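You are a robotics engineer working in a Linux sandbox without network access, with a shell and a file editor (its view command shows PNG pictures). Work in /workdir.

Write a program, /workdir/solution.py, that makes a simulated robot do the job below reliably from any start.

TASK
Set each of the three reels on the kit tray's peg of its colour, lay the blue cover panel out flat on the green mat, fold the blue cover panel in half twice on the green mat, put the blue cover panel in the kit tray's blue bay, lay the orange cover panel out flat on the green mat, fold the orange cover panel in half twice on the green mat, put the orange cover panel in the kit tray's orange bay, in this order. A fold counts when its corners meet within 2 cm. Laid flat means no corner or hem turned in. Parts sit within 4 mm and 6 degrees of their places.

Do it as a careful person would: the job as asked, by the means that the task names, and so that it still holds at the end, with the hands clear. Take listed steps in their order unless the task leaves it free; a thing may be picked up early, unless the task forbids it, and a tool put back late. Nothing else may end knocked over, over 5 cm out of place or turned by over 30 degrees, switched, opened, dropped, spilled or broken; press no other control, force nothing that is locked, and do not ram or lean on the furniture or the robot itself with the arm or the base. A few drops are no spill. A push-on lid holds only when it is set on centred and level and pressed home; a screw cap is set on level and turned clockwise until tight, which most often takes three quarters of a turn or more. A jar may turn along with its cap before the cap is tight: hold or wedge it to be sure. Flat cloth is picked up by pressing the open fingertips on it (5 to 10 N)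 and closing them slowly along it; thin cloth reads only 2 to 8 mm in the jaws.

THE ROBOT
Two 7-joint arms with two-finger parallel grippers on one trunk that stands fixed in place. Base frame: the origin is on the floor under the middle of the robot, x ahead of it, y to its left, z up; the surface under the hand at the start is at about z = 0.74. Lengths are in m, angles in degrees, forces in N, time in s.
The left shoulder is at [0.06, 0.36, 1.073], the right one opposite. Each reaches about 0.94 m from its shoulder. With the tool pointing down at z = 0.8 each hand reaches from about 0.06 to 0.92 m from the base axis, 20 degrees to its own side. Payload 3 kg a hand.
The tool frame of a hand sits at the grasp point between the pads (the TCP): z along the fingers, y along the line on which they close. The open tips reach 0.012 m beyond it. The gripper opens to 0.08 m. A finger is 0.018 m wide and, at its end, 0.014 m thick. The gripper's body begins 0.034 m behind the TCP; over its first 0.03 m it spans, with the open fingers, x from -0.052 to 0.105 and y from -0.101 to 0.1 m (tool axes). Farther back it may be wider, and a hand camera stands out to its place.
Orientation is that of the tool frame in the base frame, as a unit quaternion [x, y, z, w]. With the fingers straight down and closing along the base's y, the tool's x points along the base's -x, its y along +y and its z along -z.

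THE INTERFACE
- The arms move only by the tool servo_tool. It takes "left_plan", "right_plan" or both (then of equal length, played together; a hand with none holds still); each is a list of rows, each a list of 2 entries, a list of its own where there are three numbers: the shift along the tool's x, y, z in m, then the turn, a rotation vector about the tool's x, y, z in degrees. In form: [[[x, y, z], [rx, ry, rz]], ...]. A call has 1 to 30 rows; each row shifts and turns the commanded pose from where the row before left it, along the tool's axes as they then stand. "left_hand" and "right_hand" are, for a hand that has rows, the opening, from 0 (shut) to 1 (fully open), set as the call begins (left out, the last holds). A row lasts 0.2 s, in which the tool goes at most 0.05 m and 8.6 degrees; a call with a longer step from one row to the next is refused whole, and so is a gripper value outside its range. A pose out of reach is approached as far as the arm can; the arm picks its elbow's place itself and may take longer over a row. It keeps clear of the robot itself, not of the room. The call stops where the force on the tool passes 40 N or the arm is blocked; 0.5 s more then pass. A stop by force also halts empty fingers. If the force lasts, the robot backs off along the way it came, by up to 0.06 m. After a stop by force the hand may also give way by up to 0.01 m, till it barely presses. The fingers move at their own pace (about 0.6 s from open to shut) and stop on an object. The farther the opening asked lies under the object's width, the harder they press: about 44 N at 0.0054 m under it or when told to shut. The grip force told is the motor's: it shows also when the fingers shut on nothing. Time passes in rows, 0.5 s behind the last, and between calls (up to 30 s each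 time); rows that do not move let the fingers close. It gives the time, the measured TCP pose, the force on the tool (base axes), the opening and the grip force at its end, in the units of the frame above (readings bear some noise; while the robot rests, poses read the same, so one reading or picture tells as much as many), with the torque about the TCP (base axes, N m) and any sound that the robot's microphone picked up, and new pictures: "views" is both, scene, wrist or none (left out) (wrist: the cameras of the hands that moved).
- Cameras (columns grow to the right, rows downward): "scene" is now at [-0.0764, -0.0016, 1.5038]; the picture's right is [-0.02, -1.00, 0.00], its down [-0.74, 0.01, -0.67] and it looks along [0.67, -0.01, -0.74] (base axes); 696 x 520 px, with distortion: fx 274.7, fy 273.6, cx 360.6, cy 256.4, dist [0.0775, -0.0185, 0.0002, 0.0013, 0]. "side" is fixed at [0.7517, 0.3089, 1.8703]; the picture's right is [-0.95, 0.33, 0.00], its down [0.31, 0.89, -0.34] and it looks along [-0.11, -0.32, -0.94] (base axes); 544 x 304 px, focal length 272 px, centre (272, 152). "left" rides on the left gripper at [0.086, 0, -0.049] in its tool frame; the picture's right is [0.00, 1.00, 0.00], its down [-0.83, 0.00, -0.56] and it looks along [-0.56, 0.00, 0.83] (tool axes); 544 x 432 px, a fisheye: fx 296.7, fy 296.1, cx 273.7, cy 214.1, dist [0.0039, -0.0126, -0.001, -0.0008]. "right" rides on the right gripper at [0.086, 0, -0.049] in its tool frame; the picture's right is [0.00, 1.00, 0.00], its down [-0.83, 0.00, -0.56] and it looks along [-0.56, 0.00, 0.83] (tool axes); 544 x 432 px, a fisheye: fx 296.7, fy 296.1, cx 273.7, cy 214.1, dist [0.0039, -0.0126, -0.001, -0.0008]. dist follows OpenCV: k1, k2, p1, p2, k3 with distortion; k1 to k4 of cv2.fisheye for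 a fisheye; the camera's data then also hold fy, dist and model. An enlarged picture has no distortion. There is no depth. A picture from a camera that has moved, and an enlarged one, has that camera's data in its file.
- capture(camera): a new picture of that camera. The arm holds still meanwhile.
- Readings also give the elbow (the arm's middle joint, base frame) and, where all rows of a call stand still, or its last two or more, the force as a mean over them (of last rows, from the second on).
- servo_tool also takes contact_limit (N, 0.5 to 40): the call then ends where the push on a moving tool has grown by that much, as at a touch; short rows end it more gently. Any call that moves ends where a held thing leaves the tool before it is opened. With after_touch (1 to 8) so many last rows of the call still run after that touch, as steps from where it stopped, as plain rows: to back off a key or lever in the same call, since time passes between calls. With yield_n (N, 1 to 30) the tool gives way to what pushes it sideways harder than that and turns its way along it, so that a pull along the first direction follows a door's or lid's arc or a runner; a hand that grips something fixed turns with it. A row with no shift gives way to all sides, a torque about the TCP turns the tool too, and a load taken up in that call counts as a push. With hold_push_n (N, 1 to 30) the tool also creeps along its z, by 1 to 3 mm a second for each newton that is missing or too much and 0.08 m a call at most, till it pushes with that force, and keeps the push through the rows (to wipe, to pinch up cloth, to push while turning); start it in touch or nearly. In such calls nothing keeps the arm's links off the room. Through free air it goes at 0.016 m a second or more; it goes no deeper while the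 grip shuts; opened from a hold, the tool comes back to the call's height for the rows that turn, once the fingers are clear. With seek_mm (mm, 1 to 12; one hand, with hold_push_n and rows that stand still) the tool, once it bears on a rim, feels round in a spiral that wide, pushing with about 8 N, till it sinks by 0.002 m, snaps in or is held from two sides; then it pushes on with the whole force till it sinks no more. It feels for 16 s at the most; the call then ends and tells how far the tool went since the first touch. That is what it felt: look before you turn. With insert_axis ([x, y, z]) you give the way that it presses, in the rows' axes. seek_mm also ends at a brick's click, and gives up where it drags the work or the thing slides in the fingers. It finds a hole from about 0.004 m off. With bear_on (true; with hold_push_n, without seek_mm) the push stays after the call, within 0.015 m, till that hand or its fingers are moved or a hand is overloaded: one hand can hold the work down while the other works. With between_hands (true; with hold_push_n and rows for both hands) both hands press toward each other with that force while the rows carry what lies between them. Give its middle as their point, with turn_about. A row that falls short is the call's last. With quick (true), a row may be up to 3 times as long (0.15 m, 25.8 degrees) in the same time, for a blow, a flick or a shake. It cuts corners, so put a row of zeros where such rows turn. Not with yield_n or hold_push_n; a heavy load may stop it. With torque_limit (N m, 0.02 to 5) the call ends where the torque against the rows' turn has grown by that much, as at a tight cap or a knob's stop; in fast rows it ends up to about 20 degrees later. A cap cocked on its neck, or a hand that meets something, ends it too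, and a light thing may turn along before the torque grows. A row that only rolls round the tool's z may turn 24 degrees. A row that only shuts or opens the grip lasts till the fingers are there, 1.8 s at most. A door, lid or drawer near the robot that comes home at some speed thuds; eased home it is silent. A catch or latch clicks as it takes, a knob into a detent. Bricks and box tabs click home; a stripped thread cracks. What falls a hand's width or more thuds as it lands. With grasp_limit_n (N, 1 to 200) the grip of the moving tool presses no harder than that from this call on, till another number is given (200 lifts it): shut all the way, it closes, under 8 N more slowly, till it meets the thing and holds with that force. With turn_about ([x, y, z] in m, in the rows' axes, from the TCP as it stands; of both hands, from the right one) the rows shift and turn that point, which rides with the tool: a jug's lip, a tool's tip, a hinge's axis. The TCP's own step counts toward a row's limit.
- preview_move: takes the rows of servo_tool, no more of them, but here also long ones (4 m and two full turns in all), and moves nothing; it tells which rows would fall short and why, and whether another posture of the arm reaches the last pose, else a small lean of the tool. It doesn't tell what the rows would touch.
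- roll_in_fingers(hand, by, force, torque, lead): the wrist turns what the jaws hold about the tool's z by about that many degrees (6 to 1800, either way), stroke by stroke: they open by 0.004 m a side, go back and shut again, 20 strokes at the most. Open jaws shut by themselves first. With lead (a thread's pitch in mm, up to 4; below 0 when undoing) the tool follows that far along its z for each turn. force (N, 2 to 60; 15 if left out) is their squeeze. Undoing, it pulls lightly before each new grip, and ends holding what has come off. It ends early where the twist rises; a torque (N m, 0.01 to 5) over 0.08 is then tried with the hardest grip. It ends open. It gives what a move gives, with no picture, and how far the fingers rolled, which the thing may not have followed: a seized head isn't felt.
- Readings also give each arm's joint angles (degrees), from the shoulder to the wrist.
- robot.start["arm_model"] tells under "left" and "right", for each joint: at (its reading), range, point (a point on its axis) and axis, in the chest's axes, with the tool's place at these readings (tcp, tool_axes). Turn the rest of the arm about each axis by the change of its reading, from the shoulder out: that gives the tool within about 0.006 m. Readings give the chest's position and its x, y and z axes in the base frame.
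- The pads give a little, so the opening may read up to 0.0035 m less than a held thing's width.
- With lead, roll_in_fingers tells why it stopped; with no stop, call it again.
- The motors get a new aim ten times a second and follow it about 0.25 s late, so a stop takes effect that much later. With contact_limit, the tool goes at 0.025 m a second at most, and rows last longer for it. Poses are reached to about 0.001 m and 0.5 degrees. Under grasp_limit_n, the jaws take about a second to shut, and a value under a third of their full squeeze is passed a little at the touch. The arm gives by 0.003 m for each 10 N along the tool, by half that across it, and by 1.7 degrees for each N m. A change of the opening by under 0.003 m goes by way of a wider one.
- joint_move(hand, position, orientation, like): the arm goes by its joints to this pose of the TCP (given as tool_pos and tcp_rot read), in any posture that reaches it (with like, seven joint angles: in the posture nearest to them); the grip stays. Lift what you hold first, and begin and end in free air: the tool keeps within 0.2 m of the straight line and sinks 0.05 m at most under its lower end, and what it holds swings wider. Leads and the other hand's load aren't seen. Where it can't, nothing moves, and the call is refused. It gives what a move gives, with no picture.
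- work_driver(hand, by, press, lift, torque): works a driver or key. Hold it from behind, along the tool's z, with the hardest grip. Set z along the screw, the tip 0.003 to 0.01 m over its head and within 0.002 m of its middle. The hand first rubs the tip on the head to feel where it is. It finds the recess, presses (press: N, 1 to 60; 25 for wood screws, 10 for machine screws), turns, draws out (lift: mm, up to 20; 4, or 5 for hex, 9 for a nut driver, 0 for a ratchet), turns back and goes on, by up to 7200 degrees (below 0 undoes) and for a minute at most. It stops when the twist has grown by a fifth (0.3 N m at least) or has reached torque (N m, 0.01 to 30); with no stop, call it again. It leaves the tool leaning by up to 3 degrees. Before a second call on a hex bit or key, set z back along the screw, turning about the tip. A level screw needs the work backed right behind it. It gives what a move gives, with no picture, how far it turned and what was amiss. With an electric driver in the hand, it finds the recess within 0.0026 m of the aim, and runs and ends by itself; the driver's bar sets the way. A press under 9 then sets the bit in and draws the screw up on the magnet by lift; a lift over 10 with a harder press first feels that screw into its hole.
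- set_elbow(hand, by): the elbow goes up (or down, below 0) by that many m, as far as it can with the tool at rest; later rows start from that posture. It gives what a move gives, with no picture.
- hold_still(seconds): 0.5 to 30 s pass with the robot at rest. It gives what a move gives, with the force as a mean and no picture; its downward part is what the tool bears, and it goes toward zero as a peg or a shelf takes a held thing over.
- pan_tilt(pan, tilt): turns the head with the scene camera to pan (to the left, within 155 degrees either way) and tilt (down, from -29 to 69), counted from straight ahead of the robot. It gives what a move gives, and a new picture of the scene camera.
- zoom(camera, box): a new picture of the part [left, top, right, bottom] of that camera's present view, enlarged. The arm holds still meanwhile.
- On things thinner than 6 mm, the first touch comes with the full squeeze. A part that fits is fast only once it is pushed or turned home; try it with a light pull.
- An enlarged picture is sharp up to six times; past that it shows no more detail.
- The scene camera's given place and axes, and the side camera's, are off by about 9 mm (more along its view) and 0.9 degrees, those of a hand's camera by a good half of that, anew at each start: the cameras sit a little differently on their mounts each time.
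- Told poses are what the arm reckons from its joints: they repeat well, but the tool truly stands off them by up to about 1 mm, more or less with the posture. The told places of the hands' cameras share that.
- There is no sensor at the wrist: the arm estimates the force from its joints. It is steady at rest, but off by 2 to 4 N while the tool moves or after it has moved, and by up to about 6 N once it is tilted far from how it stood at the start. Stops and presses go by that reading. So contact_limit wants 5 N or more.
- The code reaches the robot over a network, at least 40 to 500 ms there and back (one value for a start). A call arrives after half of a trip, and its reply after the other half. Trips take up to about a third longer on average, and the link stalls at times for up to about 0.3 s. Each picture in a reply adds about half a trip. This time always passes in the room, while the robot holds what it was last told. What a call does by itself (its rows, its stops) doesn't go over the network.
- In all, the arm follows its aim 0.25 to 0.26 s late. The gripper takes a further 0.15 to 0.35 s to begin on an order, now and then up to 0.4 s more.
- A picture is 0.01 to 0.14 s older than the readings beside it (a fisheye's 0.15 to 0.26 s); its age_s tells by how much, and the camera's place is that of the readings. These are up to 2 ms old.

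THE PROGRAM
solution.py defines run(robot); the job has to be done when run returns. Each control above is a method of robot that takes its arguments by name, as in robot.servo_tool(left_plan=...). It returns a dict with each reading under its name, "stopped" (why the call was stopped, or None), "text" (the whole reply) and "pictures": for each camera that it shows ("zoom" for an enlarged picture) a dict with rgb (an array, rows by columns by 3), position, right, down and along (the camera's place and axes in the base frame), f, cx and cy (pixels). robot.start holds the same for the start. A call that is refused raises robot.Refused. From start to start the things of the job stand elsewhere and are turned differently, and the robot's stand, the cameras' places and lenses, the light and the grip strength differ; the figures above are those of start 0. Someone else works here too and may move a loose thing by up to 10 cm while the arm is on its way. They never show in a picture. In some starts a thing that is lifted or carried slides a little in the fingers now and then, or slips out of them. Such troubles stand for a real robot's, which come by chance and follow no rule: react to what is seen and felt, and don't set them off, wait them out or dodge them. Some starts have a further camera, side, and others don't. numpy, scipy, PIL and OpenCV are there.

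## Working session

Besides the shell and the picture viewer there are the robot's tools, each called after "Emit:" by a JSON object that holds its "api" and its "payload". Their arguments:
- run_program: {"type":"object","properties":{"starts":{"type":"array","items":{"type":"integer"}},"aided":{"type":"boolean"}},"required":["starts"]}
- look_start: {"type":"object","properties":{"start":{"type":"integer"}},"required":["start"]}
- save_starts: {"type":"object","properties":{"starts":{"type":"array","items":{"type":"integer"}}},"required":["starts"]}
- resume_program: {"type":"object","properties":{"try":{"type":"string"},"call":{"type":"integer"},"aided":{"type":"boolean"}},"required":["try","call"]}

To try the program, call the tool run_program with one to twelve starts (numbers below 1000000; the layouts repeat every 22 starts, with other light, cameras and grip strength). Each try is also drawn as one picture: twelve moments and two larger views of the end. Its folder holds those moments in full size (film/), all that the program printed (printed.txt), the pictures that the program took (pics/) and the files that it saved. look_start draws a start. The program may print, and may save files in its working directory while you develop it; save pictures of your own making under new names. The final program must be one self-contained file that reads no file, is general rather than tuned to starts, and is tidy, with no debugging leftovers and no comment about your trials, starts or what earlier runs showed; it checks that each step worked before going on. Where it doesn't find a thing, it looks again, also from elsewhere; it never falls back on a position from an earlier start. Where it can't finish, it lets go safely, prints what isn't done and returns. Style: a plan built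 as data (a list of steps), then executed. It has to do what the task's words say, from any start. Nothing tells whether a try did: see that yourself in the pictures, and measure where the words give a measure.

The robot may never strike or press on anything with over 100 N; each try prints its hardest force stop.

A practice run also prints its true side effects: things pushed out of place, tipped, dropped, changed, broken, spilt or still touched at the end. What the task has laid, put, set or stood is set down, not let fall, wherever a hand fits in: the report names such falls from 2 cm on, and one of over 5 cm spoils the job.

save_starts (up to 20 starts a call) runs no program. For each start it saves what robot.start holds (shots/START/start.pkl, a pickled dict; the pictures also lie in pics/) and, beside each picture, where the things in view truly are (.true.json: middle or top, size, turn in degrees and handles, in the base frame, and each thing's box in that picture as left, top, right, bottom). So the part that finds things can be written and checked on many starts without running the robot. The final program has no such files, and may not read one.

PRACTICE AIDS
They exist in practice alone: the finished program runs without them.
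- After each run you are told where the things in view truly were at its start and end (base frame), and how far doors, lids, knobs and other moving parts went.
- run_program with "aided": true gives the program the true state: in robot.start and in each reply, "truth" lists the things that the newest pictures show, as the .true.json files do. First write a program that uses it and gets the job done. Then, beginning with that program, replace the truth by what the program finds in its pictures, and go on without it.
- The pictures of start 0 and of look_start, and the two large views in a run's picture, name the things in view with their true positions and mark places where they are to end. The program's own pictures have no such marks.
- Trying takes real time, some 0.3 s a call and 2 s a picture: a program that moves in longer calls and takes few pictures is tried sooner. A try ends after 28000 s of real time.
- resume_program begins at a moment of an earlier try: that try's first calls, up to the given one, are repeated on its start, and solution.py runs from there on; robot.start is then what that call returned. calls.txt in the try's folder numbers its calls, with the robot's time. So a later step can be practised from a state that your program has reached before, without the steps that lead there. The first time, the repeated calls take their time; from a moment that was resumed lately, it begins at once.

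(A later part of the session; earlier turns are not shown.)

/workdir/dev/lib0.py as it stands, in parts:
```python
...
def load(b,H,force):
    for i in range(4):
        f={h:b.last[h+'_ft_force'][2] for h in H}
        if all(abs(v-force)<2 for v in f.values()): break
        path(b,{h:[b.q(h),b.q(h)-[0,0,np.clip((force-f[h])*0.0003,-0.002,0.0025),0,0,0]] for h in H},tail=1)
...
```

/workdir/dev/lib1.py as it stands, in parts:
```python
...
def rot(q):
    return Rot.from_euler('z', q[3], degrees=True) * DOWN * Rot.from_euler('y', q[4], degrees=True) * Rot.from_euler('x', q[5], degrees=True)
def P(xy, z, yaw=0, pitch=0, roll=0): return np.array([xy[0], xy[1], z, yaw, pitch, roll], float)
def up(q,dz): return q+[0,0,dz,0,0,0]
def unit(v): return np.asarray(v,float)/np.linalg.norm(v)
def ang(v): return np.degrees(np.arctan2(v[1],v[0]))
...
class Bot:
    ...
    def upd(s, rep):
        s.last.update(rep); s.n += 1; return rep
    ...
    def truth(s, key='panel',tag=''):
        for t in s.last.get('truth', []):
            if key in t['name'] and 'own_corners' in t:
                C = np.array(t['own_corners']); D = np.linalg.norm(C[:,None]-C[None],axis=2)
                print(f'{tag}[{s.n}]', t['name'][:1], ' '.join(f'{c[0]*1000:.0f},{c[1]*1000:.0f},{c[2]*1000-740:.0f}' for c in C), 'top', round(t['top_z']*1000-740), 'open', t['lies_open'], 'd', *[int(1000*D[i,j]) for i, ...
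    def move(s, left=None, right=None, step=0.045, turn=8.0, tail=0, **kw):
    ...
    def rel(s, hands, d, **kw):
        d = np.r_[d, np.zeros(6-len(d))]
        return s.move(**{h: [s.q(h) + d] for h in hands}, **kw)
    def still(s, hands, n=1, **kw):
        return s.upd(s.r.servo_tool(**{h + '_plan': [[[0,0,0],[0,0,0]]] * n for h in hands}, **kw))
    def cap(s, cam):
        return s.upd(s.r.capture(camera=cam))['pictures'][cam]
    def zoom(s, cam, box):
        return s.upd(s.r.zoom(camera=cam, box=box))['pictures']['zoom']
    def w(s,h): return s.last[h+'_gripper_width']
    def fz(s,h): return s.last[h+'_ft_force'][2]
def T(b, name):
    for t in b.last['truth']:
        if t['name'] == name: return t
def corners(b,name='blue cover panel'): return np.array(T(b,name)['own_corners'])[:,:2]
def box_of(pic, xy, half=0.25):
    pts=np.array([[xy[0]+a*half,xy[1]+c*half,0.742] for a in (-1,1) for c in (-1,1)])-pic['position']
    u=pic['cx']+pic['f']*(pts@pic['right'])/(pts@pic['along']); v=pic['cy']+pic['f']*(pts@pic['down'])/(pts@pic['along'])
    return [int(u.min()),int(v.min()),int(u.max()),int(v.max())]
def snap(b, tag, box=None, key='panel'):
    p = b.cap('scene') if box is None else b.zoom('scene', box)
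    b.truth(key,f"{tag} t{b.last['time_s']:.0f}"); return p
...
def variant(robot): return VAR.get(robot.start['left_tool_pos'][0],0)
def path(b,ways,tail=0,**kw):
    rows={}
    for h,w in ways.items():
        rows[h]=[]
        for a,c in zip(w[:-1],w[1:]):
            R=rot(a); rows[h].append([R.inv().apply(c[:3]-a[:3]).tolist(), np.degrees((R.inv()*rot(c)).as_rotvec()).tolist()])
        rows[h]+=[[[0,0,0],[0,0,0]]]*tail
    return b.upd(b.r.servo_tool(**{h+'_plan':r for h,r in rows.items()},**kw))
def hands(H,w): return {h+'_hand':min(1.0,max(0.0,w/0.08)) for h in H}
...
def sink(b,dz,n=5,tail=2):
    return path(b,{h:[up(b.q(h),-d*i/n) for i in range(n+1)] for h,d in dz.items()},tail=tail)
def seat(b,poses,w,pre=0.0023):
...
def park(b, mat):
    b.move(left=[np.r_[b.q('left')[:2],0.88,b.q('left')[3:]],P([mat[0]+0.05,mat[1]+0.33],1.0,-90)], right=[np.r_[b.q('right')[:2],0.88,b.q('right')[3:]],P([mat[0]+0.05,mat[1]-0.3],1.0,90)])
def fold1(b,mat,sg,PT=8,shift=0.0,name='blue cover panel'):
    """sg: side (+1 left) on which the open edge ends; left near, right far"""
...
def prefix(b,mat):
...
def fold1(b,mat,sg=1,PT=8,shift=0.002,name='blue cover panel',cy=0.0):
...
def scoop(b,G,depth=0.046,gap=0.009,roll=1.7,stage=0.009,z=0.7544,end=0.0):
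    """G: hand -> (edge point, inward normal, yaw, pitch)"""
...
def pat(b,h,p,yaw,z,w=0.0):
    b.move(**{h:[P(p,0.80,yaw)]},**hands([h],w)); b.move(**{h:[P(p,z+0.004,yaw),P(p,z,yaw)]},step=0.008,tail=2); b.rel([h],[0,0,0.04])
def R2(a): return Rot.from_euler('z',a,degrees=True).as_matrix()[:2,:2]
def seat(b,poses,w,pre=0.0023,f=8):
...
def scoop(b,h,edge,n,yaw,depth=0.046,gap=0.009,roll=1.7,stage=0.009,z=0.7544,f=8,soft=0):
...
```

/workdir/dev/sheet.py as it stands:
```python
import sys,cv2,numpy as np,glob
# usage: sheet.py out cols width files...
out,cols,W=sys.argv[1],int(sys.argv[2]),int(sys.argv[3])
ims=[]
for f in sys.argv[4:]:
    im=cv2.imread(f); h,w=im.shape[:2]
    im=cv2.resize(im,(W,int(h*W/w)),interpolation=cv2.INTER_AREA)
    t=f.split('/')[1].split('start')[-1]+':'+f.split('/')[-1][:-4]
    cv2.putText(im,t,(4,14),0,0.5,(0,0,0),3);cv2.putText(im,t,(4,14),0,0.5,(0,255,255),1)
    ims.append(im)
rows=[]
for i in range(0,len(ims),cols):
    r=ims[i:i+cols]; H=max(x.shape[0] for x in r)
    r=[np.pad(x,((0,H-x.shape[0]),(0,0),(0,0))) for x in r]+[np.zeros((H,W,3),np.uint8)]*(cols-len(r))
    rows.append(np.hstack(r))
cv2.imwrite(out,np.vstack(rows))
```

Emit:
{"api": "run_program", "payload": {"starts": [18,40,62,84,106,128,150,172], "aided": true}}

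```text
start 18: the program ran to its end; ended at 66 s after 34 calls; force stops 0; side effects: sk blue is still touched; picture: runs/035_start18/film.png
truly, at the start (base frame, m): kit tray middle [0.573, -0.461, 0.775], turned 93.0 degrees; orange thread reel middle [0.721, -0.237, 0.765], turned -95.0 degrees; blue thread reel middle [0.789, -0.08, 0.765], turned 156.0 degrees; elastic reel middle [0.707, -0.064, 0.757], turned -94.0 degrees; blue cover panel middle [0.401, 0.231, 0.738], its own corners [[0.272, 0.398, 0.693], [0.281, 0.058, 0.713], [0.547, 0.068, 0.742], [0.524, 0.409, 0.741]], 98% lying open; green mat top [0.49, -0.085, 0.742], turned -90.0 degrees; kit tray's blue bay top [0.688, -0.454, 0.744], turned 93.0 degrees; orange cover panel middle [0.664, 0.266, 0.741], its own corners [[0.789, 0.074, 0.74], [0.827, 0.413, 0.74], [0.548, 0.452, 0.741], [0.51, 0.113, 0.743]], 100% lying open; kit tray's orange bay top [0.458, -0.467, 0.744], turned 93.0 degrees
truly, at the end (base frame, m): kit tray middle [0.573, -0.461, 0.775], turned 93.0 degrees; orange thread reel middle [0.721, -0.237, 0.765], turned -95.0 degrees; blue thread reel middle [0.789, -0.08, 0.765], turned 156.0 degrees; elastic reel middle [0.707, -0.064, 0.757], turned -94.0 degrees; blue cover panel middle [0.493, 0.192, 0.829], its own corners [[0.343, 0.21, 0.749], [0.351, 0.185, 0.752], [0.631, 0.198, 0.746], [0.624, 0.206, 0.753]], 9% lying open; green mat top [0.49, -0.085, 0.742], turned -90.0 degrees; kit tray's blue bay top [0.688, -0.454, 0.744], turned 93.0 degrees; orange cover panel middle [0.753, 0.326, 0.74], its own corners [[0.876, 0.133, 0.74], [0.916, 0.473, 0.74], [0.636, 0.512, 0.741], [0.599, 0.173, 0.74]], 100% lying open; kit tray's orange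 bay top [0.458, -0.467, 0.744], turned 93.0 degrees
truly, parts that move: top grey cabinet drawer slides from 0 (shut) to 315 (open) mm: 0 at the start, 0 to 0 on the way, 0 at the end; second grey cabinet drawer slides from 0 (shut) to 315 (open) mm: 0 at the start, 0 to 0 on the way, 0 at the end
variant 0
PINCH 55.1:9:6.9/54.8:6:6.7 1.9:8:6.9/1.9:6:6.7 1.6:8:6.9/1.9:6:6.7 elb [0.07, 1.17] [-0.29, 1.23] [33]
SHORT left [ 0.374  0.202  0.917 -0.099 -7.796 -0.234] [ 0.372  0.015  0.765  0.    -8.     0.   ] ['right hand out of reach, approached as far as the arm can: row 17 (row 17: the arm is stretched; short by 0.018 m and 0.0 degrees)', "left joints allow a turn about the tool's z of: [210.0, -140.0]", "right joints allow a turn about the tool's z of: [260.0, -70.0]"]

start 40: the program ran to its end; ended at 65 s after 35 calls; force stops 0; side effects: sk blue is still touched; picture: runs/035_start40/film.png
truly, at the start (base frame, m): kit tray middle [0.573, -0.461, 0.775], turned 93.0 degrees; orange thread reel middle [0.721, -0.237, 0.765], turned -95.0 degrees; blue thread reel middle [0.789, -0.08, 0.765], turned 156.0 degrees; elastic reel middle [0.707, -0.064, 0.757], turned -94.0 degrees; blue cover panel middle [0.401, 0.231, 0.738], its own corners [[0.272, 0.398, 0.693], [0.281, 0.058, 0.713], [0.547, 0.068, 0.742], [0.524, 0.409, 0.741]], 98% lying open; green mat top [0.49, -0.085, 0.742], turned -90.0 degrees; kit tray's blue bay top [0.688, -0.454, 0.744], turned 93.0 degrees; orange cover panel middle [0.664, 0.266, 0.741], its own corners [[0.789, 0.074, 0.74], [0.827, 0.413, 0.74], [0.548, 0.452, 0.741], [0.51, 0.113, 0.743]], 100% lying open; kit tray's orange bay top [0.458, -0.467, 0.744], turned 93.0 degrees
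truly, at the end (base frame, m): kit tray middle [0.573, -0.461, 0.775], turned 93.0 degrees; orange thread reel middle [0.721, -0.237, 0.765], turned -95.0 degrees; blue thread reel middle [0.789, -0.08, 0.765], turned 156.0 degrees; elastic reel middle [0.707, -0.064, 0.757], turned -94.0 degrees; blue cover panel middle [0.492, 0.197, 0.829], its own corners [[0.345, 0.234, 0.752], [0.352, 0.215, 0.75], [0.631, 0.189, 0.746], [0.624, 0.2, 0.75]], 10% lying open; green mat top [0.49, -0.085, 0.742], turned -90.0 degrees; kit tray's blue bay top [0.688, -0.454, 0.744], turned 93.0 degrees; orange cover panel middle [0.753, 0.325, 0.74], its own corners [[0.877, 0.132, 0.74], [0.916, 0.472, 0.74], [0.637, 0.511, 0.741], [0.6, 0.172, 0.742]], 100% lying open; kit tray's orange bay top [0.458, -0.467, 0.744], turned 93.0 degrees
truly, parts that move: top grey cabinet drawer slides from 0 (shut) to 315 (open) mm: 0 at the start, 0 to 0 on the way, 0 at the end; second grey cabinet drawer slides from 0 (shut) to 315 (open) mm: 0 at the start, 0 to 0 on the way, 0 at the end
variant 1
PINCH 55.0:8:6.1/55.0:6:6.2 1.9:10:6.6/1.9:4:6.3 1.8:8:6.6/1.8:5:6.3 elb [0.26, 1.26] [-0.28, 1.24] [34]
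SHORT left [ 0.372  0.201  0.917  0.024 -8.025 -0.339] [ 0.373  0.015  0.765  0.    -8.     0.   ] ['right hand out of reach, approached as far as the arm can: row 17 (row 17: the arm is stretched; short by 0.017 m and 0.0 degrees)', "left joints allow a turn about the tool's z of: [280.0, -130.0]", "right joints allow a turn about the tool's z of: [260.0, -70.0]"]

start 62: the program ran to its end; ended at 139 s after 82 calls; force stops 1, the hardest at 40 N; side effects: none; picture: runs/035_start62/film.png
truly, at the start (base frame, m): kit tray middle [0.573, -0.461, 0.775], turned 93.0 degrees; orange thread reel middle [0.721, -0.237, 0.765], turned -95.0 degrees; blue thread reel middle [0.789, -0.08, 0.765], turned 156.0 degrees; elastic reel middle [0.707, -0.064, 0.757], turned -94.0 degrees; blue cover panel middle [0.401, 0.231, 0.738], its own corners [[0.272, 0.398, 0.693], [0.281, 0.058, 0.713], [0.547, 0.068, 0.742], [0.524, 0.409, 0.741]], 98% lying open; green mat top [0.49, -0.085, 0.742], turned -90.0 degrees; kit tray's blue bay top [0.688, -0.454, 0.744], turned 93.0 degrees; orange cover panel middle [0.664, 0.266, 0.741], its own corners [[0.789, 0.074, 0.74], [0.827, 0.413, 0.74], [0.548, 0.452, 0.741], [0.51, 0.113, 0.743]], 100% lying open; kit tray's orange bay top [0.458, -0.467, 0.744], turned 93.0 degrees
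truly, at the end (base frame, m): kit tray middle [0.573, -0.461, 0.775], turned 93.0 degrees; orange thread reel middle [0.721, -0.237, 0.765], turned -95.0 degrees; blue thread reel middle [0.789, -0.08, 0.765], turned 156.0 degrees; elastic reel middle [0.707, -0.064, 0.757], turned -94.0 degrees; blue cover panel middle [0.687, -0.442, 0.752], its own corners [[0.621, -0.524, 0.744], [0.636, -0.518, 0.759], [0.635, -0.532, 0.759], [0.621, -0.517, 0.746]], 26% lying open; green mat top [0.49, -0.085, 0.742], turned -90.0 degrees; kit tray's blue bay top [0.688, -0.454, 0.744], turned 93.0 degrees; orange cover panel middle [0.754, 0.325, 0.74], its own corners [[0.877, 0.132, 0.74], [0.917, 0.471, 0.74], [0.638, 0.511, 0.741], [0.6, 0.172, 0.74]], 100% lying open; kit tray's orange bay top [0.458, -0.467, 0.744], turned 93.0 degrees
truly, parts that move: top grey cabinet drawer slides from 0 (shut) to 315 (open) mm: 0 at the start, 0 to 0 on the way, 0 at the end; second grey cabinet drawer slides from 0 (shut) to 315 (open) mm: 0 at the start, 0 to 0 on the way, 0 at the end
variant 2
PINCH 55.1:8:6.8/55.1:6:6.3 1.9:6:6.8/1.9:6:6.4 1.9:6:6.6/1.9:5:6.3 elb [0.07, 1.17] [-0.3, 1.23] [33]
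fold1 t70[38] b 343,-171,2 360,-168,3 641,-157,2 625,-168,2 top 15 open 0.52 d 17 281 19 282 298 265
SCOOP 55.1:8:0.1 M-0.25 r1.3 45.6:7:0.4 39.1:8:0.3 25.8:8:-2.1 17.9:9:-0.6 8.0:3:-1.6! 2.3:-1:0.4! 2.3:1:0.4 [52]
scooped[53] b 356,-158,9 366,-147,29 638,-159,3 625,-168,2 top 31 open 0.47 d 24 273 15 269 282 261
flipped[55] b 548,-150,60 554,-141,86 395,-161,2 401,-163,9 top 105 open 0.38 d 28 180 9 156 163 172
free[59] b 396,-157,3 410,-158,12 395,-161,2 400,-164,5 top 38 open 0.27 d 16 18 6 8 4 13
STOP 63 stopped in row 11 (right hand): the arm was blocked (forearm on something outsid
patted t113[64] b 398,-163,3 416,-168,4 395,-161,2 400,-164,3 top 23 open 0.27 d 18 22 5 2 3 16
SCOOP 54.3:6:0.3 M0.02 r2.4 45.6:3:-0.3 39.5:4:2.7 26.6:4:0.4 18.2:7:0.7 11.4:7:0.4 8.0:8:2.9 8.0:7:2.9 [76]
scooped[77] b 415,-155,5 428,-146,5 409,-156,6 417,-152,6 top 37 open 0.24 d 15 21 8 3 6 12
STOP 79 stopped in row 10 (right hand): the arm was blocked (forearm on something outsid
STOP 80 stopped in row 2 (right hand): the arm was blocked (forearm on something outside
STOP 81 stopped in row 2 (right hand): the arm was blocked (forearm on something outside
in bay[82] b 621,-524,4 636,-518,19 635,-532,19 621,-517,6 top 38 open 0.26 d 22 14 24 7 22 19

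start 84: the program ran to its end; ended at 148 s after 82 calls; force stops 0; side effects: none; picture: runs/035_start84/film.png
truly, at the start (base frame, m): kit tray middle [0.573, -0.461, 0.775], turned 93.0 degrees; orange thread reel middle [0.721, -0.237, 0.765], turned -95.0 degrees; blue thread reel middle [0.789, -0.08, 0.765], turned 156.0 degrees; elastic reel middle [0.707, -0.064, 0.757], turned -94.0 degrees; blue cover panel middle [0.401, 0.231, 0.738], its own corners [[0.272, 0.398, 0.693], [0.281, 0.058, 0.713], [0.547, 0.068, 0.742], [0.524, 0.409, 0.741]], 98% lying open; green mat top [0.49, -0.085, 0.742], turned -90.0 degrees; kit tray's blue bay top [0.688, -0.454, 0.744], turned 93.0 degrees; orange cover panel middle [0.664, 0.266, 0.741], its own corners [[0.789, 0.074, 0.74], [0.827, 0.413, 0.74], [0.548, 0.452, 0.741], [0.51, 0.113, 0.743]], 100% lying open; kit tray's orange bay top [0.458, -0.467, 0.744], turned 93.0 degrees
truly, at the end (base frame, m): kit tray middle [0.573, -0.461, 0.775], turned 93.0 degrees; orange thread reel middle [0.721, -0.237, 0.765], turned -95.0 degrees; blue thread reel middle [0.789, -0.08, 0.765], turned 156.0 degrees; elastic reel middle [0.707, -0.064, 0.757], turned -94.0 degrees; blue cover panel middle [0.534, -0.311, 0.769], its own corners [[0.493, -0.388, 0.748], [0.521, -0.402, 0.761], [0.546, -0.368, 0.766], [0.544, -0.385, 0.767]], 16% lying open; green mat top [0.49, -0.085, 0.742], turned -90.0 degrees; kit tray's blue bay top [0.688, -0.454, 0.744], turned 93.0 degrees; orange cover panel middle [0.754, 0.324, 0.74], its own corners [[0.878, 0.131, 0.74], [0.917, 0.471, 0.74], [0.638, 0.51, 0.741], [0.601, 0.171, 0.74]], 100% lying open; kit tray's orange bay top [0.458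, -0.467, 0.744], turned 93.0 degrees
truly, parts that move: top grey cabinet drawer slides from 0 (shut) to 315 (open) mm: 0 at the start, 0 to 0 on the way, 0 at the end; second grey cabinet drawer slides from 0 (shut) to 315 (open) mm: 0 at the start, 0 to 0 on the way, 0 at the end
variant 3
PINCH 54.9:8:6.4/55.2:6:7.1 1.8:6:6.5/1.8:7:6.9 1.8:6:6.4/1.8:7:7.0 elb [0.06, 1.17] [-0.29, 1.24] [34]
fold1 t79[39] b 335,-171,2 361,-170,3 642,-154,2 616,-181,2 top 16 open 0.55 d 26 281 37 281 307 255
SCOOP 55.5:10:0.2 M-0.07 r1.3 45.3:9:-0.8 38.7:8:1.4 26.7:6:-0.5 17.4:6:-1.1 10.5:9:0.9 7.5:10:1.5 7.5:10:1.5 [51]
scooped[52] b 343,-144,2 368,-145,33 640,-155,2 616,-181,2 top 36 open 0.49 d 39 273 35 275 297 252
flipped[54] b 546,-143,68 629,-94,53 388,-153,3 398,-164,10 top 110 open 0.39 d 97 253 16 160 171 245
free[58] b 377,-144,2 416,-153,37 387,-153,3 399,-164,10 top 39 open 0.27 d 53 44 17 30 13 33
STOP 62 stopped in row 11 (right hand): the arm was blocked; the commanded pose is now t
patted t120[63] b 380,-154,4 416,-162,7 387,-153,3 399,-164,10 top 27 open 0.28 d 36 30 17 22 7 17
SCOOP 55.2:8:-0.0 M-0.25 r1.9 44.4:9:-1.9 36.3:8:-0.6 27.3:8:-0.9 17.4:10:-1.2 9.0:10:0.1 4.8:9:1.2 4.8:10:1.2 [76]
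scooped[77] b 381,-160,2 418,-166,10 391,-154,3 404,-166,11 top 44 open 0.22 d 38 30 19 25 11 14
STOP 78 stopped in row 22 (right hand): the arm was blocked (forearm on something outsid
STOP 79 stopped in row 3 (right hand): the arm was blocked (forearm on something outside
STOP 80 stopped in row 2 (right hand): the arm was blocked (forearm on something outside
in bay[82] b 493,-388,8 521,-402,21 546,-368,26 544,-385,27 top 58 open 0.16 d 33 42 17 54 59 29

start 106: the program ran to its end; ended at 206 s after 97 calls; force stops 2, the hardest at 40 N; side effects: none; picture: runs/035_start106/film.png
truly, at the start (base frame, m): kit tray middle [0.573, -0.461, 0.775], turned 93.0 degrees; orange thread reel middle [0.721, -0.237, 0.765], turned -95.0 degrees; blue thread reel middle [0.789, -0.08, 0.765], turned 156.0 degrees; elastic reel middle [0.707, -0.064, 0.757], turned -94.0 degrees; blue cover panel middle [0.401, 0.231, 0.738], its own corners [[0.272, 0.398, 0.693], [0.281, 0.058, 0.713], [0.547, 0.068, 0.742], [0.524, 0.409, 0.741]], 98% lying open; green mat top [0.49, -0.085, 0.742], turned -90.0 degrees; kit tray's blue bay top [0.688, -0.454, 0.744], turned 93.0 degrees; orange cover panel middle [0.664, 0.266, 0.741], its own corners [[0.789, 0.074, 0.74], [0.827, 0.413, 0.74], [0.548, 0.452, 0.741], [0.51, 0.113, 0.743]], 100% lying open; kit tray's orange bay top [0.458, -0.467, 0.744], turned 93.0 degrees
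truly, at the end (base frame, m): kit tray middle [0.573, -0.461, 0.775], turned 93.0 degrees; orange thread reel middle [0.721, -0.237, 0.765], turned -95.0 degrees; blue thread reel middle [0.789, -0.08, 0.765], turned 156.0 degrees; elastic reel middle [0.707, -0.064, 0.757], turned -94.0 degrees; blue cover panel middle [0.692, -0.435, 0.751], its own corners [[0.605, -0.5, 0.744], [0.626, -0.506, 0.744], [0.66, -0.534, 0.744], [0.632, -0.515, 0.744]], 27% lying open; green mat top [0.49, -0.085, 0.742], turned -90.0 degrees; kit tray's blue bay top [0.688, -0.454, 0.744], turned 93.0 degrees; orange cover panel middle [0.754, 0.326, 0.74], its own corners [[0.878, 0.133, 0.74], [0.917, 0.473, 0.74], [0.637, 0.512, 0.741], [0.601, 0.173, 0.742]], 100% lying open; kit tray's orange bay top [0.458, -0.467, 0.744], turned 93.0 degrees
truly, parts that move: top grey cabinet drawer slides from 0 (shut) to 315 (open) mm: 0 at the start, 0 to 0 on the way, 0 at the end; second grey cabinet drawer slides from 0 (shut) to 315 (open) mm: 0 at the start, 0 to 0 on the way, 0 at the end
variant 4
PINCH 55.0:8:6.8/55.1:7:6.5 2.0:8:6.7/2.0:6:6.6 1.7:8:6.7/1.8:6:6.6 elb [0.06, 1.17] [-0.3, 1.23] [34]
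fold1 t90[39] b 343,-170,2 358,-168,3 640,-160,2 625,-169,2 top 15 open 0.53 d 15 282 17 282 297 267
SCOOP 55.3:12:0.3 M-0.07 r1.1 50.1:11:-1.1 45.0:11:-1.4 38.7:12:-2.3 36.9:3:-0.0 29.6:2:-1.6 26.9:6:0.2 22.4:7:0.5 21.5:4:1.3 12.2:-0:-1.0! 12.9:5:2.7 3.2:8:-0.6 2.2:4:1.4 2.2:5:1.4! [59]
scooped[60] b 348,-148,2 361,-150,6 637,-163,3 625,-169,2 top 28 open 0.49 d 13 276 13 277 289 264
flipped[62] b 553,-159,68 564,-154,75 391,-156,2 397,-155,6 top 100 open 0.38 d 13 187 7 167 174 180
free[66] b 384,-140,4 394,-146,14 391,-156,2 397,-156,7 top 38 open 0.26 d 15 15 7 20 17 12
STOP 70 stopped in row 11 (right hand): the arm was blocked (forearm on something outsid
patted t156[71] b 379,-145,2 394,-150,3 391,-156,2 397,-157,3 top 24 open 0.27 d 15 6 6 21 16 7
SCOOP 55.1:13:-0.5 M-0.25 r1.8 50.2:13:-0.2 45.6:12:-0.5 40.7:12:-0.7 34.5:12:-1.0 31.6:13:-0.8 29.9:12:0.8 22.4:10:0.1 20.8:13:0.6 14.2:1:-1.6! 8.2:6:-3.2 3.4:6:-4.3 3.4:7:-2.5 3.5:7:-2.4 [91]
scooped[92] b 384,-137,2 415,-145,11 412,-145,2 414,-144,8 top 39 open 0.24 d 33 9 6 31 29 3
STOP 94 stopped in row 10 (right hand): the arm was blocked (forearm on something outsid
STOP 95 stopped in row 2 (right hand): the arm was blocked (forearm on something outside
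STOP 96 stopped in row 2 (right hand): the arm was blocked (forearm on something outside
in bay[97] b 605,-500,4 626,-506,4 660,-534,4 632,-515,4 top 33 open 0.27 d 21 44 33 30 64 10

start 128: the program ran to its end; ended at 161 s after 93 calls; force stops 1, the hardest at 40 N; side effects: none; picture: runs/035_start128/film.png
truly, at the start (base frame, m): kit tray middle [0.573, -0.461, 0.775], turned 93.0 degrees; orange thread reel middle [0.721, -0.237, 0.765], turned -95.0 degrees; blue thread reel middle [0.789, -0.08, 0.765], turned 156.0 degrees; elastic reel middle [0.707, -0.064, 0.757], turned -94.0 degrees; blue cover panel middle [0.401, 0.231, 0.738], its own corners [[0.272, 0.398, 0.693], [0.281, 0.058, 0.713], [0.547, 0.068, 0.742], [0.524, 0.409, 0.741]], 98% lying open; green mat top [0.49, -0.085, 0.742], turned -90.0 degrees; kit tray's blue bay top [0.688, -0.454, 0.744], turned 93.0 degrees; orange cover panel middle [0.664, 0.266, 0.741], its own corners [[0.789, 0.074, 0.74], [0.827, 0.413, 0.74], [0.548, 0.452, 0.741], [0.51, 0.113, 0.743]], 100% lying open; kit tray's orange bay top [0.458, -0.467, 0.744], turned 93.0 degrees
truly, at the end (base frame, m): kit tray middle [0.573, -0.461, 0.775], turned 93.0 degrees; orange thread reel middle [0.721, -0.237, 0.765], turned -95.0 degrees; blue thread reel middle [0.789, -0.08, 0.765], turned 156.0 degrees; elastic reel middle [0.707, -0.064, 0.757], turned -94.0 degrees; blue cover panel middle [0.622, -0.428, 0.773], its own corners [[0.607, -0.515, 0.762], [0.572, -0.501, 0.772], [0.603, -0.513, 0.769], [0.6, -0.501, 0.774]], 19% lying open; green mat top [0.49, -0.085, 0.742], turned -90.0 degrees; kit tray's blue bay top [0.688, -0.454, 0.744], turned 93.0 degrees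; orange cover panel middle [0.754, 0.325, 0.74], its own corners [[0.877, 0.132, 0.74], [0.917, 0.471, 0.74], [0.638, 0.511, 0.741], [0.599, 0.173, 0.74]], 100% lying open; kit tray's orange bay top [0.458, -0.467, 0.744], turned 93.0 degrees
truly, parts that move: top grey cabinet drawer slides from 0 (shut) to 315 (open) mm: 0 at the start, 0 to 0 on the way, 0 at the end; second grey cabinet drawer slides from 0 (shut) to 315 (open) mm: 0 at the start, 0 to 0 on the way, 0 at the end
variant 5
PINCH 55.1:8:6.6/55.1:6:6.4 11.2:10:6.5/1.8:5:6.4 9.6:8:6.5/1.8:5:6.4 elb [0.07, 1.16] [-0.28, 1.24] [32]
fold1 t73[37] b 336,-154,2 340,-150,3 621,-171,3 618,-166,2 top 20 open 0.52 d 5 281 5 282 285 278
SCOOP 54.9:13:-0.9 M-0.16 r1.2 50.2:11:-1.7 45.0:13:-1.8 41.1:12:-0.1 36.4:25:-0.4 29.6:10:-1.3 27.3:35:-0.5 25.7:12:0.7 16.9:10:-0.2 16.4:1:1.8! 11.2:24:0.8 4.9:4:-0.4! 2.3:4:1.0 2.3:1:0.8 [57]
scooped[58] b 346,-137,4 350,-135,9 621,-171,3 618,-166,2 top 28 open 0.48 d 6 273 5 273 277 269
flipped[60] b 562,-159,70 562,-153,72 393,-166,2 383,-152,2 top 99 open 0.39 d 6 183 17 191 182 192
free[64] b 394,-159,3 398,-155,4 393,-166,2 383,-152,3 top 35 open 0.28 d 5 12 17 13 7 15
STOP 68 stopped in row 11 (right hand): the arm was blocked (forearm on something outsid
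patted t124[69] b 397,-163,3 404,-162,4 393,-166,2 383,-152,2 top 27 open 0.29 d 7 11 17 17 5 23
SCOOP 55.4:12:0.0 M0.19 r1.7 50.2:12:-0.9 48.4:12:-0.4 41.1:11:-1.7 36.7:11:-1.3 34.3:11:0.0 27.3:12:-1.2 20.5:12:-2.1 21.1:13:-0.2 13.5:12:-1.8 10.7:12:-1.6 8.1:12:0.1 7.5:12:1.1 7.5:12:1.1 [87]
scooped[88] b 396,-164,3 405,-161,4 395,-166,2 383,-152,2 top 35 open 0.24 d 9 11 18 17 2 23
STOP 89 stopped in row 24 (right hand): the arm was blocked (forearm on something outsid
STOP 90 stopped in row 6 (right hand): the arm was blocked (forearm on something outside
STOP 91 stopped in row 2 (right hand): the arm was blocked (forearm on something outside
in bay[93] b 607,-515,22 572,-501,32 603,-513,29 600,-501,34 top 83 open 0.19 d 39 33 13 19 8 28

start 150: the program ran to its end; ended at 139 s after 76 calls; force stops 1, the hardest at 40 N; side effects: none; picture: runs/035_start150/film.png
truly, at the start (base frame, m): kit tray middle [0.573, -0.46, 0.775], turned 93.0 degrees; orange thread reel middle [0.721, -0.237, 0.765], turned -95.0 degrees; blue thread reel middle [0.789, -0.08, 0.765], turned 156.0 degrees; elastic reel middle [0.707, -0.064, 0.757], turned -94.0 degrees; blue cover panel middle [0.401, 0.231, 0.738], its own corners [[0.272, 0.398, 0.693], [0.281, 0.058, 0.713], [0.547, 0.069, 0.742], [0.524, 0.409, 0.741]], 98% lying open; green mat top [0.49, -0.085, 0.742], turned -90.0 degrees; kit tray's blue bay top [0.689, -0.454, 0.744], turned 93.0 degrees; orange cover panel middle [0.664, 0.266, 0.741], its own corners [[0.789, 0.074, 0.74], [0.827, 0.413, 0.74], [0.547, 0.452, 0.741], [0.51, 0.113, 0.743]], 100% lying open; kit tray's orange bay top [0.458, -0.467, 0.744], turned 93.0 degrees
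truly, at the end (base frame, m): kit tray middle [0.573, -0.46, 0.775], turned 93.0 degrees; orange thread reel middle [0.721, -0.237, 0.765], turned -95.0 degrees; blue thread reel middle [0.789, -0.08, 0.765], turned 156.0 degrees; elastic reel middle [0.707, -0.064, 0.757], turned -94.0 degrees; blue cover panel middle [0.698, -0.441, 0.752], its own corners [[0.617, -0.505, 0.758], [0.639, -0.517, 0.76], [0.661, -0.534, 0.744], [0.635, -0.519, 0.744]], 27% lying open; green mat top [0.49, -0.085, 0.742], turned -90.0 degrees; kit tray's blue bay top [0.689, -0.454, 0.744], turned 93.0 degrees; orange cover panel middle [0.754, 0.325, 0.74], its own corners [[0.877, 0.132, 0.74], [0.917, 0.471, 0.74], [0.638, 0.511, 0.741], [0.6, 0.173, 0.742]], 100% lying open; kit tray's orange bay top [0.458, -0.467, 0.744], turned 93.0 degrees
truly, parts that move: top grey cabinet drawer slides from 0 (shut) to 315 (open) mm: 0 at the start, 0 to 0 on the way, 0 at the end; second grey cabinet drawer slides from 0 (shut) to 315 (open) mm: 0 at the start, 0 to 0 on the way, 0 at the end
variant 6
PINCH 55.0:8:6.4/55.0:7:7.0 2.0:7:6.4/2.0:5:7.0 2.0:7:6.4/2.0:5:7.0 elb [0.07, 1.17] [-0.29, 1.24] [34]
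fold1 t75[39] b 345,-171,2 358,-170,3 640,-160,3 627,-166,2 top 17 open 0.53 d 13 282 14 282 295 269
SCOOP 54.6:14:-0.4 M-0.14 r1.2 40.6:12:2.2 26.5:9:5.1 3.9:1:1.1! 2.3:2:0.5 [48]
scooped[49] b 355,-156,13 378,-161,39 640,-160,3 627,-166,2 top 44 open 0.48 d 35 264 14 272 285 251
flipped[51] b 561,-164,65 577,-168,99 392,-154,2 398,-155,6 top 112 open 0.38 d 37 209 7 173 180 202
free[55] b 386,-138,2 400,-149,11 392,-154,2 398,-155,7 top 47 open 0.27 d 19 13 7 21 17 7
STOP 59 stopped in row 11 (right hand): the arm was blocked (forearm on something outsid
patted t112[60] b 387,-140,3 405,-154,4 392,-154,2 398,-156,4 top 24 open 0.27 d 22 13 6 19 14 7
SCOOP 55.4:13:0.7 M-0.19 r1.7 44.5:11:4.1 24.6:15:3.9 18.3:15:8.0 8.2:20:2.4 [70]
scooped[71] b 392,-125,26 415,-104,46 418,-149,12 410,-131,25 top 46 open 0.23 d 37 56 23 18 38 34
STOP 73 stopped in row 10 (right hand): the arm was blocked; the commanded pose is now t
STOP 75 stopped in row 2 (right hand): the arm was blocked; the commanded pose is now th
in bay[76] b 617,-505,18 639,-517,20 661,-534,4 635,-519,4 top 29 open 0.27 d 25 32 30 26 54 16

start 172: the program ran to its end; ended at 150 s after 76 calls; force stops 1, the hardest at 40 N; side effects: none; picture: runs/035_start172/film.png
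truly, at the start (base frame, m): kit tray middle [0.573, -0.461, 0.775], turned 93.0 degrees; orange thread reel middle [0.721, -0.237, 0.765], turned -95.0 degrees; blue thread reel middle [0.789, -0.08, 0.765], turned 156.0 degrees; elastic reel middle [0.707, -0.064, 0.757], turned -94.0 degrees; blue cover panel middle [0.401, 0.231, 0.738], its own corners [[0.272, 0.398, 0.693], [0.281, 0.058, 0.713], [0.547, 0.068, 0.742], [0.524, 0.409, 0.741]], 98% lying open; green mat top [0.49, -0.085, 0.742], turned -90.0 degrees; kit tray's blue bay top [0.688, -0.454, 0.744], turned 93.0 degrees; orange cover panel middle [0.664, 0.266, 0.741], its own corners [[0.789, 0.074, 0.74], [0.827, 0.413, 0.74], [0.548, 0.452, 0.741], [0.51, 0.113, 0.743]], 100% lying open; kit tray's orange bay top [0.458, -0.467, 0.744], turned 93.0 degrees
truly, at the end (base frame, m): kit tray middle [0.573, -0.461, 0.775], turned 93.0 degrees; orange thread reel middle [0.721, -0.237, 0.765], turned -95.0 degrees; blue thread reel middle [0.789, -0.08, 0.765], turned 156.0 degrees; elastic reel middle [0.707, -0.064, 0.757], turned -94.0 degrees; blue cover panel middle [0.625, -0.409, 0.769], its own corners [[0.588, -0.504, 0.766], [0.587, -0.5, 0.767], [0.603, -0.48, 0.744], [0.607, -0.483, 0.756]], 22% lying open; green mat top [0.49, -0.085, 0.742], turned -90.0 degrees; kit tray's blue bay top [0.688, -0.454, 0.744], turned 93.0 degrees; orange cover panel middle [0.754, 0.326, 0.74], its own corners [[0.878, 0.133, 0.74], [0.916, 0.472, 0.74], [0.637, 0.511, 0.741], [0.602, 0.172, 0.743]], 100% lying open; kit tray's orange bay top [0.458, -0.467, 0.744], turned 93.0 degrees
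truly, parts that move: top grey cabinet drawer slides from 0 (shut) to 315 (open) mm: 0 at the start, 0 to 0 on the way, 0 at the end; second grey cabinet drawer slides from 0 (shut) to 315 (open) mm: 0 at the start, 0 to 0 on the way, 0 at the end
variant 7
PINCH 55.0:7:6.6/55.0:7:6.8 2.0:7:6.5/2.0:6:6.9 1.8:7:6.5/2.0:6:6.9 elb [0.07, 1.17] [-0.29, 1.24] [34]
fold1 t81[39] b 344,-171,2 360,-168,3 641,-159,2 626,-169,2 top 15 open 0.52 d 16 281 18 282 297 266
SCOOP 55.0:14:-0.3 M-0.22 r1.1 40.5:12:0.9 11.2:5:-3.8 8.3:11:-4.2! 2.5:6:-6.7 [48]
scooped[49] b 352,-130,7 361,-147,4 635,-160,3 624,-168,2 top 30 open 0.47 d 19 274 13 274 284 263
flipped[51] b 551,-119,72 560,-147,76 393,-165,2 399,-165,4 top 101 open 0.39 d 29 183 6 172 178 177
free[55] b 396,-146,3 409,-161,4 393,-165,2 399,-165,3 top 33 open 0.27 d 19 16 6 19 19 10
STOP 59 stopped in row 11 (right hand): the arm was blocked (forearm on something outsid
patted t120[60] b 396,-150,3 413,-159,4 393,-165,2 399,-165,4 top 23 open 0.28 d 19 20 6 15 15 15
SCOOP 55.0:14:-0.7 M0.02 r1.6 39.5:16:0.8 25.7:20:3.4 19.2:17:5.9 3.5:18:-1.5 [70]
scooped[71] b 397,-154,3 415,-163,4 394,-165,2 400,-165,3 top 39 open 0.22 d 20 21 6 11 11 15
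STOP 72 stopped in row 23 (right hand): the arm was blocked (forearm on something outsid
STOP 73 stopped in row 6 (right hand): the arm was blocked (forearm on something outside
in bay[76] b 588,-504,26 587,-500,27 603,-480,4 607,-483,16 top 81 open 0.22 d 4 34 13 30 35 28
```

Emit:
{"api": "save_starts", "payload": {"starts": [194,216,238,260]}}

```text
shots/194: start.pkl, pics/000_scene.true.json, pics/000_right.true.json, pics/000_left.true.json, pics/000_side.true.json
shots/216: start.pkl, pics/000_scene.true.json, pics/000_right.true.json, pics/000_left.true.json, pics/000_side.true.json
shots/238: start.pkl, pics/000_scene.true.json, pics/000_right.true.json, pics/000_left.true.json, pics/000_side.true.json
shots/260: start.pkl, pics/000_scene.true.json, pics/000_right.true.json, pics/000_left.true.json, pics/000_side.true.json
```

```bash
cd /workdir
python3 dev/sheet.py dev/s.png 4 380 runs/035_start128/pics/0[5-9]*.png runs/035_start172/pics/07[4-9]*.png
```

```text
(no output)
```

View /workdir/dev/s.png

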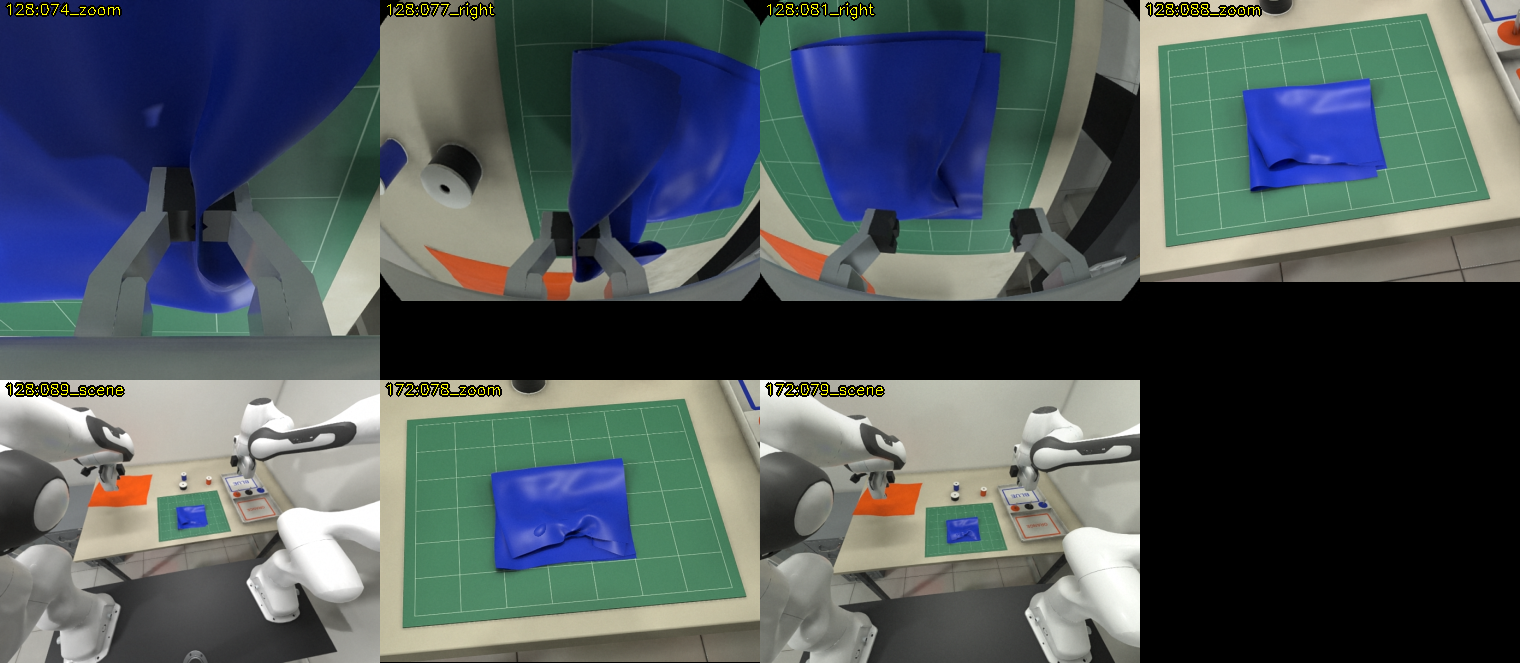

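```bash
cd /workdir; python3 - <<'EOF'
import pickle
for s in (194,216,238,260): print(s,pickle.load(open(f'shots/{s}/start.pkl','rb'))['left_tool_pos'])
EOF
python3 - <<'EOF'
import pickle
ks=[pickle.load(open(f'/workdir/shots/{s}/start.pkl','rb'))['left_tool_pos'][0] for s in (194,216,238,260)]
open('/workdir/dev/lib1.py','a').write(f"VAR.update({ {k:8+i for i,k in enumerate(ks)} })\n")
EOF
cat >> dev/lib1.py <<'EOF'
BLUE='blue cover panel'
def elbows(b,H,to=1.25):
    for h in H:
        q=b.q(h); r=np.hypot(q[0]-0.06,q[1]-0.36*SIDE[h]); e=b.last[h+'_elbow'][2]
        if h=='left' and r<0.57 and e>to+0.03: b.upd(b.r.set_elbow(hand=h,by=round(to-e,3)))
def scoop(b,h,edge,n,yaw,depth=0.046,gap=0.009,roll=1.7,stage=0.009,z=0.7544,f=8,ease=0.02):
    H=[h]; w=depth+gap; sgn=np.sign(rot(P([0,0],0,yaw)).as_matrix()[:2,1]@n)
    q=lambda x: P(edge+n*(depth-x/2),z+(w/2+0.007)*np.sin(np.radians(roll)),yaw,0,-sgn*roll)
    seat(b,{h:q(w)},w,f=f)
    note=lambda: f"{b.w(h)*1000:.0f}:{b.fz(h):.0f}"+('!' if b.last['stopped'] else '')
    log=[note()]
    xs=np.linspace(w,ease,int(round((w-ease)/stage))+1)
    for x0,x in zip(xs[:-1],xs[1:]):
        r=path(b,{h:[q(x0),q(x)]},tail=1,**hands(H,x)); log.append(note())
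        if r['stopped'] and x>0: sink(b,{h:0.002},n=3)
    if ease: path(b,{h:[q(ease),up(q(ease),0.003)]},tail=1); path(b,{h:[q(ease),q(0)]},tail=1,**hands(H,0))
    b.still(H,2,grasp_limit_n=200,**hands(H,0))
    print('SCOOP',*log,f'w={b.w(h)*1000:.1f} [{b.n}]',flush=True)
def stack(b,name,tag,K=None):
    t=T(b,name); C=np.array(t['own_corners']); D=np.linalg.norm(C[:,None]-C[None],axis=2); m=C.mean(0)
    print(f"{tag}[{b.n}] @{m[0]*1000:.0f},{m[1]*1000:.0f}",' '.join(f'{c[0]:.0f},{c[1]:.0f},{c[2]:.0f}' for c in (C-[m[0],m[1],0.742])*1000),f"top {t['top_z']*1000-742:.0f} MAX {D.max()*1000:.0f}",flush=True)
EOF
cat > dev/e11.py <<'EOF'
def zig(b,mat,name=BLUE,depth=0.046,off=0.082,pin=False,**kw):
    h='left'
    C=corners(b,name); C=C[np.argsort(C[:,0])]; A=C[2:].mean(0); B=C[:2].mean(0); u=unit(B-A); a=ang(-u); n=np.array([u[1],-u[0]])
    E=A-n*off-u*0.006
    b.move(left=[P(E+[0,0.03],0.86,a-90)])
    scoop(b,h,E,u,a-90,depth=depth,**kw); b.zoom(h,[130,150,414,432]); b.truth(name,'scooped')
    go=lambda way,o=mat+[0.09,0.1]: b.move(left=[P(o-[x,off],0.754+z,-90) for x,z in way],step=0.025)
    k=0.046-depth
    go([(0.01,0.06),(-0.03,0.2),(-0.06,0.26+k),(-0.02,0.215+k),(0.07,0.17+k),(0.19+k,0.075)]); b.cap(h)
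    C=np.array(T(b,name)['own_corners']); K=C[[0,1],:2].mean(0)
    go([(0.14,0.10),(0.095,0.07),(depth+0.014,0.025),(depth-0.006,0.012)],K)
    if pin:
        q=lambda x: P(K-[depth-0.006-x/2,off],0.757,-90,0,2)
        b.move(left=[up(q(0),0.003)]); sink(b,{h:0.004},n=3); f=b.fz(h)
        for x0 in np.arange(0,0.05,0.0125): path(b,{h:[q(x0),q(x0+0.0125)]},tail=1,**hands([h],x0+0.0125))
        print('pin',f,b.fz(h))
    else: b.rel([h],[0.028,0,0],step=0.01,**hands([h],0.06))
    b.rel([h],[0,0,0.06]); b.cap(h); stack(b,name,'free')
    pat(b,h,K-[0.025,off],-90,0.756); b.cap(h); stack(b,name,'patted')
def nudge(b,name,at,f):
    h='left'; C=corners(b,name); d=C[[0,1]].mean(0)-C[[2,3]].mean(0); p=C[[2,3]].mean(0)-at
    seat(b,{h:P(p,0.7567,-90)},0.0,pre=0.0023,f=f); fz=b.fz(h)
    path(b,{h:[P(p+d*i/4,0,-90) for i in range(5)]},tail=1); b.rel([h],[0,0,0.07]); b.cap(h); stack(b,name,f'nudge {np.round(d*1000)} {fz:.0f}N')
def carry(b,mat,how,name=BLUE,depth=0.046,**kw):
    h='right'; K=corners(b,name).mean(0); b.cap('scene'); bay=T(b,"kit tray's blue bay"); c=np.array(bay['top'][:2]); out=unit(c-np.array(T(b,'kit tray')['centre'][:2]))
    N=np.array(T(b,name)['centre'][:2])
    if how=='corner':
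        n=unit([0.14,0.17]); E=K-[0.133,0.163]; yaw=90+ang(n); L=0.21; turn=ang(-out)
    else:
        n=np.array([1.,0]); E=K-[0.135,0.085]; yaw=90; L=0.135; turn=ang(-out)
    turn=(turn+90)%360-90 ; turn-=180*(turn>90); m=R2(turn)@n
    b.move(right=[P(E,0.86,yaw)])
    scoop(b,h,E,n,yaw,depth=depth,roll=2.4,**kw); b.zoom(h,[130,150,414,432]); stack(b,name,'scooped')
    g=b.q(h)[:2]; y2=yaw+turn; F=L-depth; e=c-m*(L/2-depth-0.003)
    b.move(right=[P(g+n*0.02,0.80,yaw),P(g+n*0.07,0.83+F,yaw),P(e+m*(F+0.005),0.83+F,y2)],step=0.025)
    b.move(right=[P(e+m*F*s,0.764+F*z,y2) for s,z in ((1.05,1.26),(0.65,0.69),(0.12,0.17),(0,0))],step=0.02)
    b.cap(h); stack(b,name,'held')
    b.rel([h],-m*0.012,step=0.01,**hands([h],0.035)); b.rel([h],[0,0,0.09]); b.cap(h); stack(b,name,'in bay')
def run(robot):
    V=variant(robot); print('variant',V)
    b = Bot(robot); mat=np.array(T(b,'green mat')['top'][:2]); BOX=box_of(robot.start['pictures']['scene'],mat,0.2)
    prefix(b,mat)
    b.cap('scene')
    fold1(b,mat)
    snap(b,'fold1',BOX,BLUE)
    zig(b,mat,depth=[0.046,0.036][V%2],pin=V%4>1)
    nudge(b,BLUE,[[0.03,0.03],[0.06,0.085],[0.03,0.14]][V%3],4)
    park(b,mat); b.zoom('scene',BOX)
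    carry(b,mat,['crease','crease','corner'][V//4],depth=[0.046,0.034,0.046][V//4])
EOF
cat dev/lib1.py dev/e11.py > solution.py; python3 -m py_compile solution.py
```

```text
194 [0.6556, 0.1403, 1.0732]
216 [0.5004, 0.1768, 1.067]
238 [0.5286, 0.1348, 1.0225]
260 [0.554, 0.1466, 1.0314]
```

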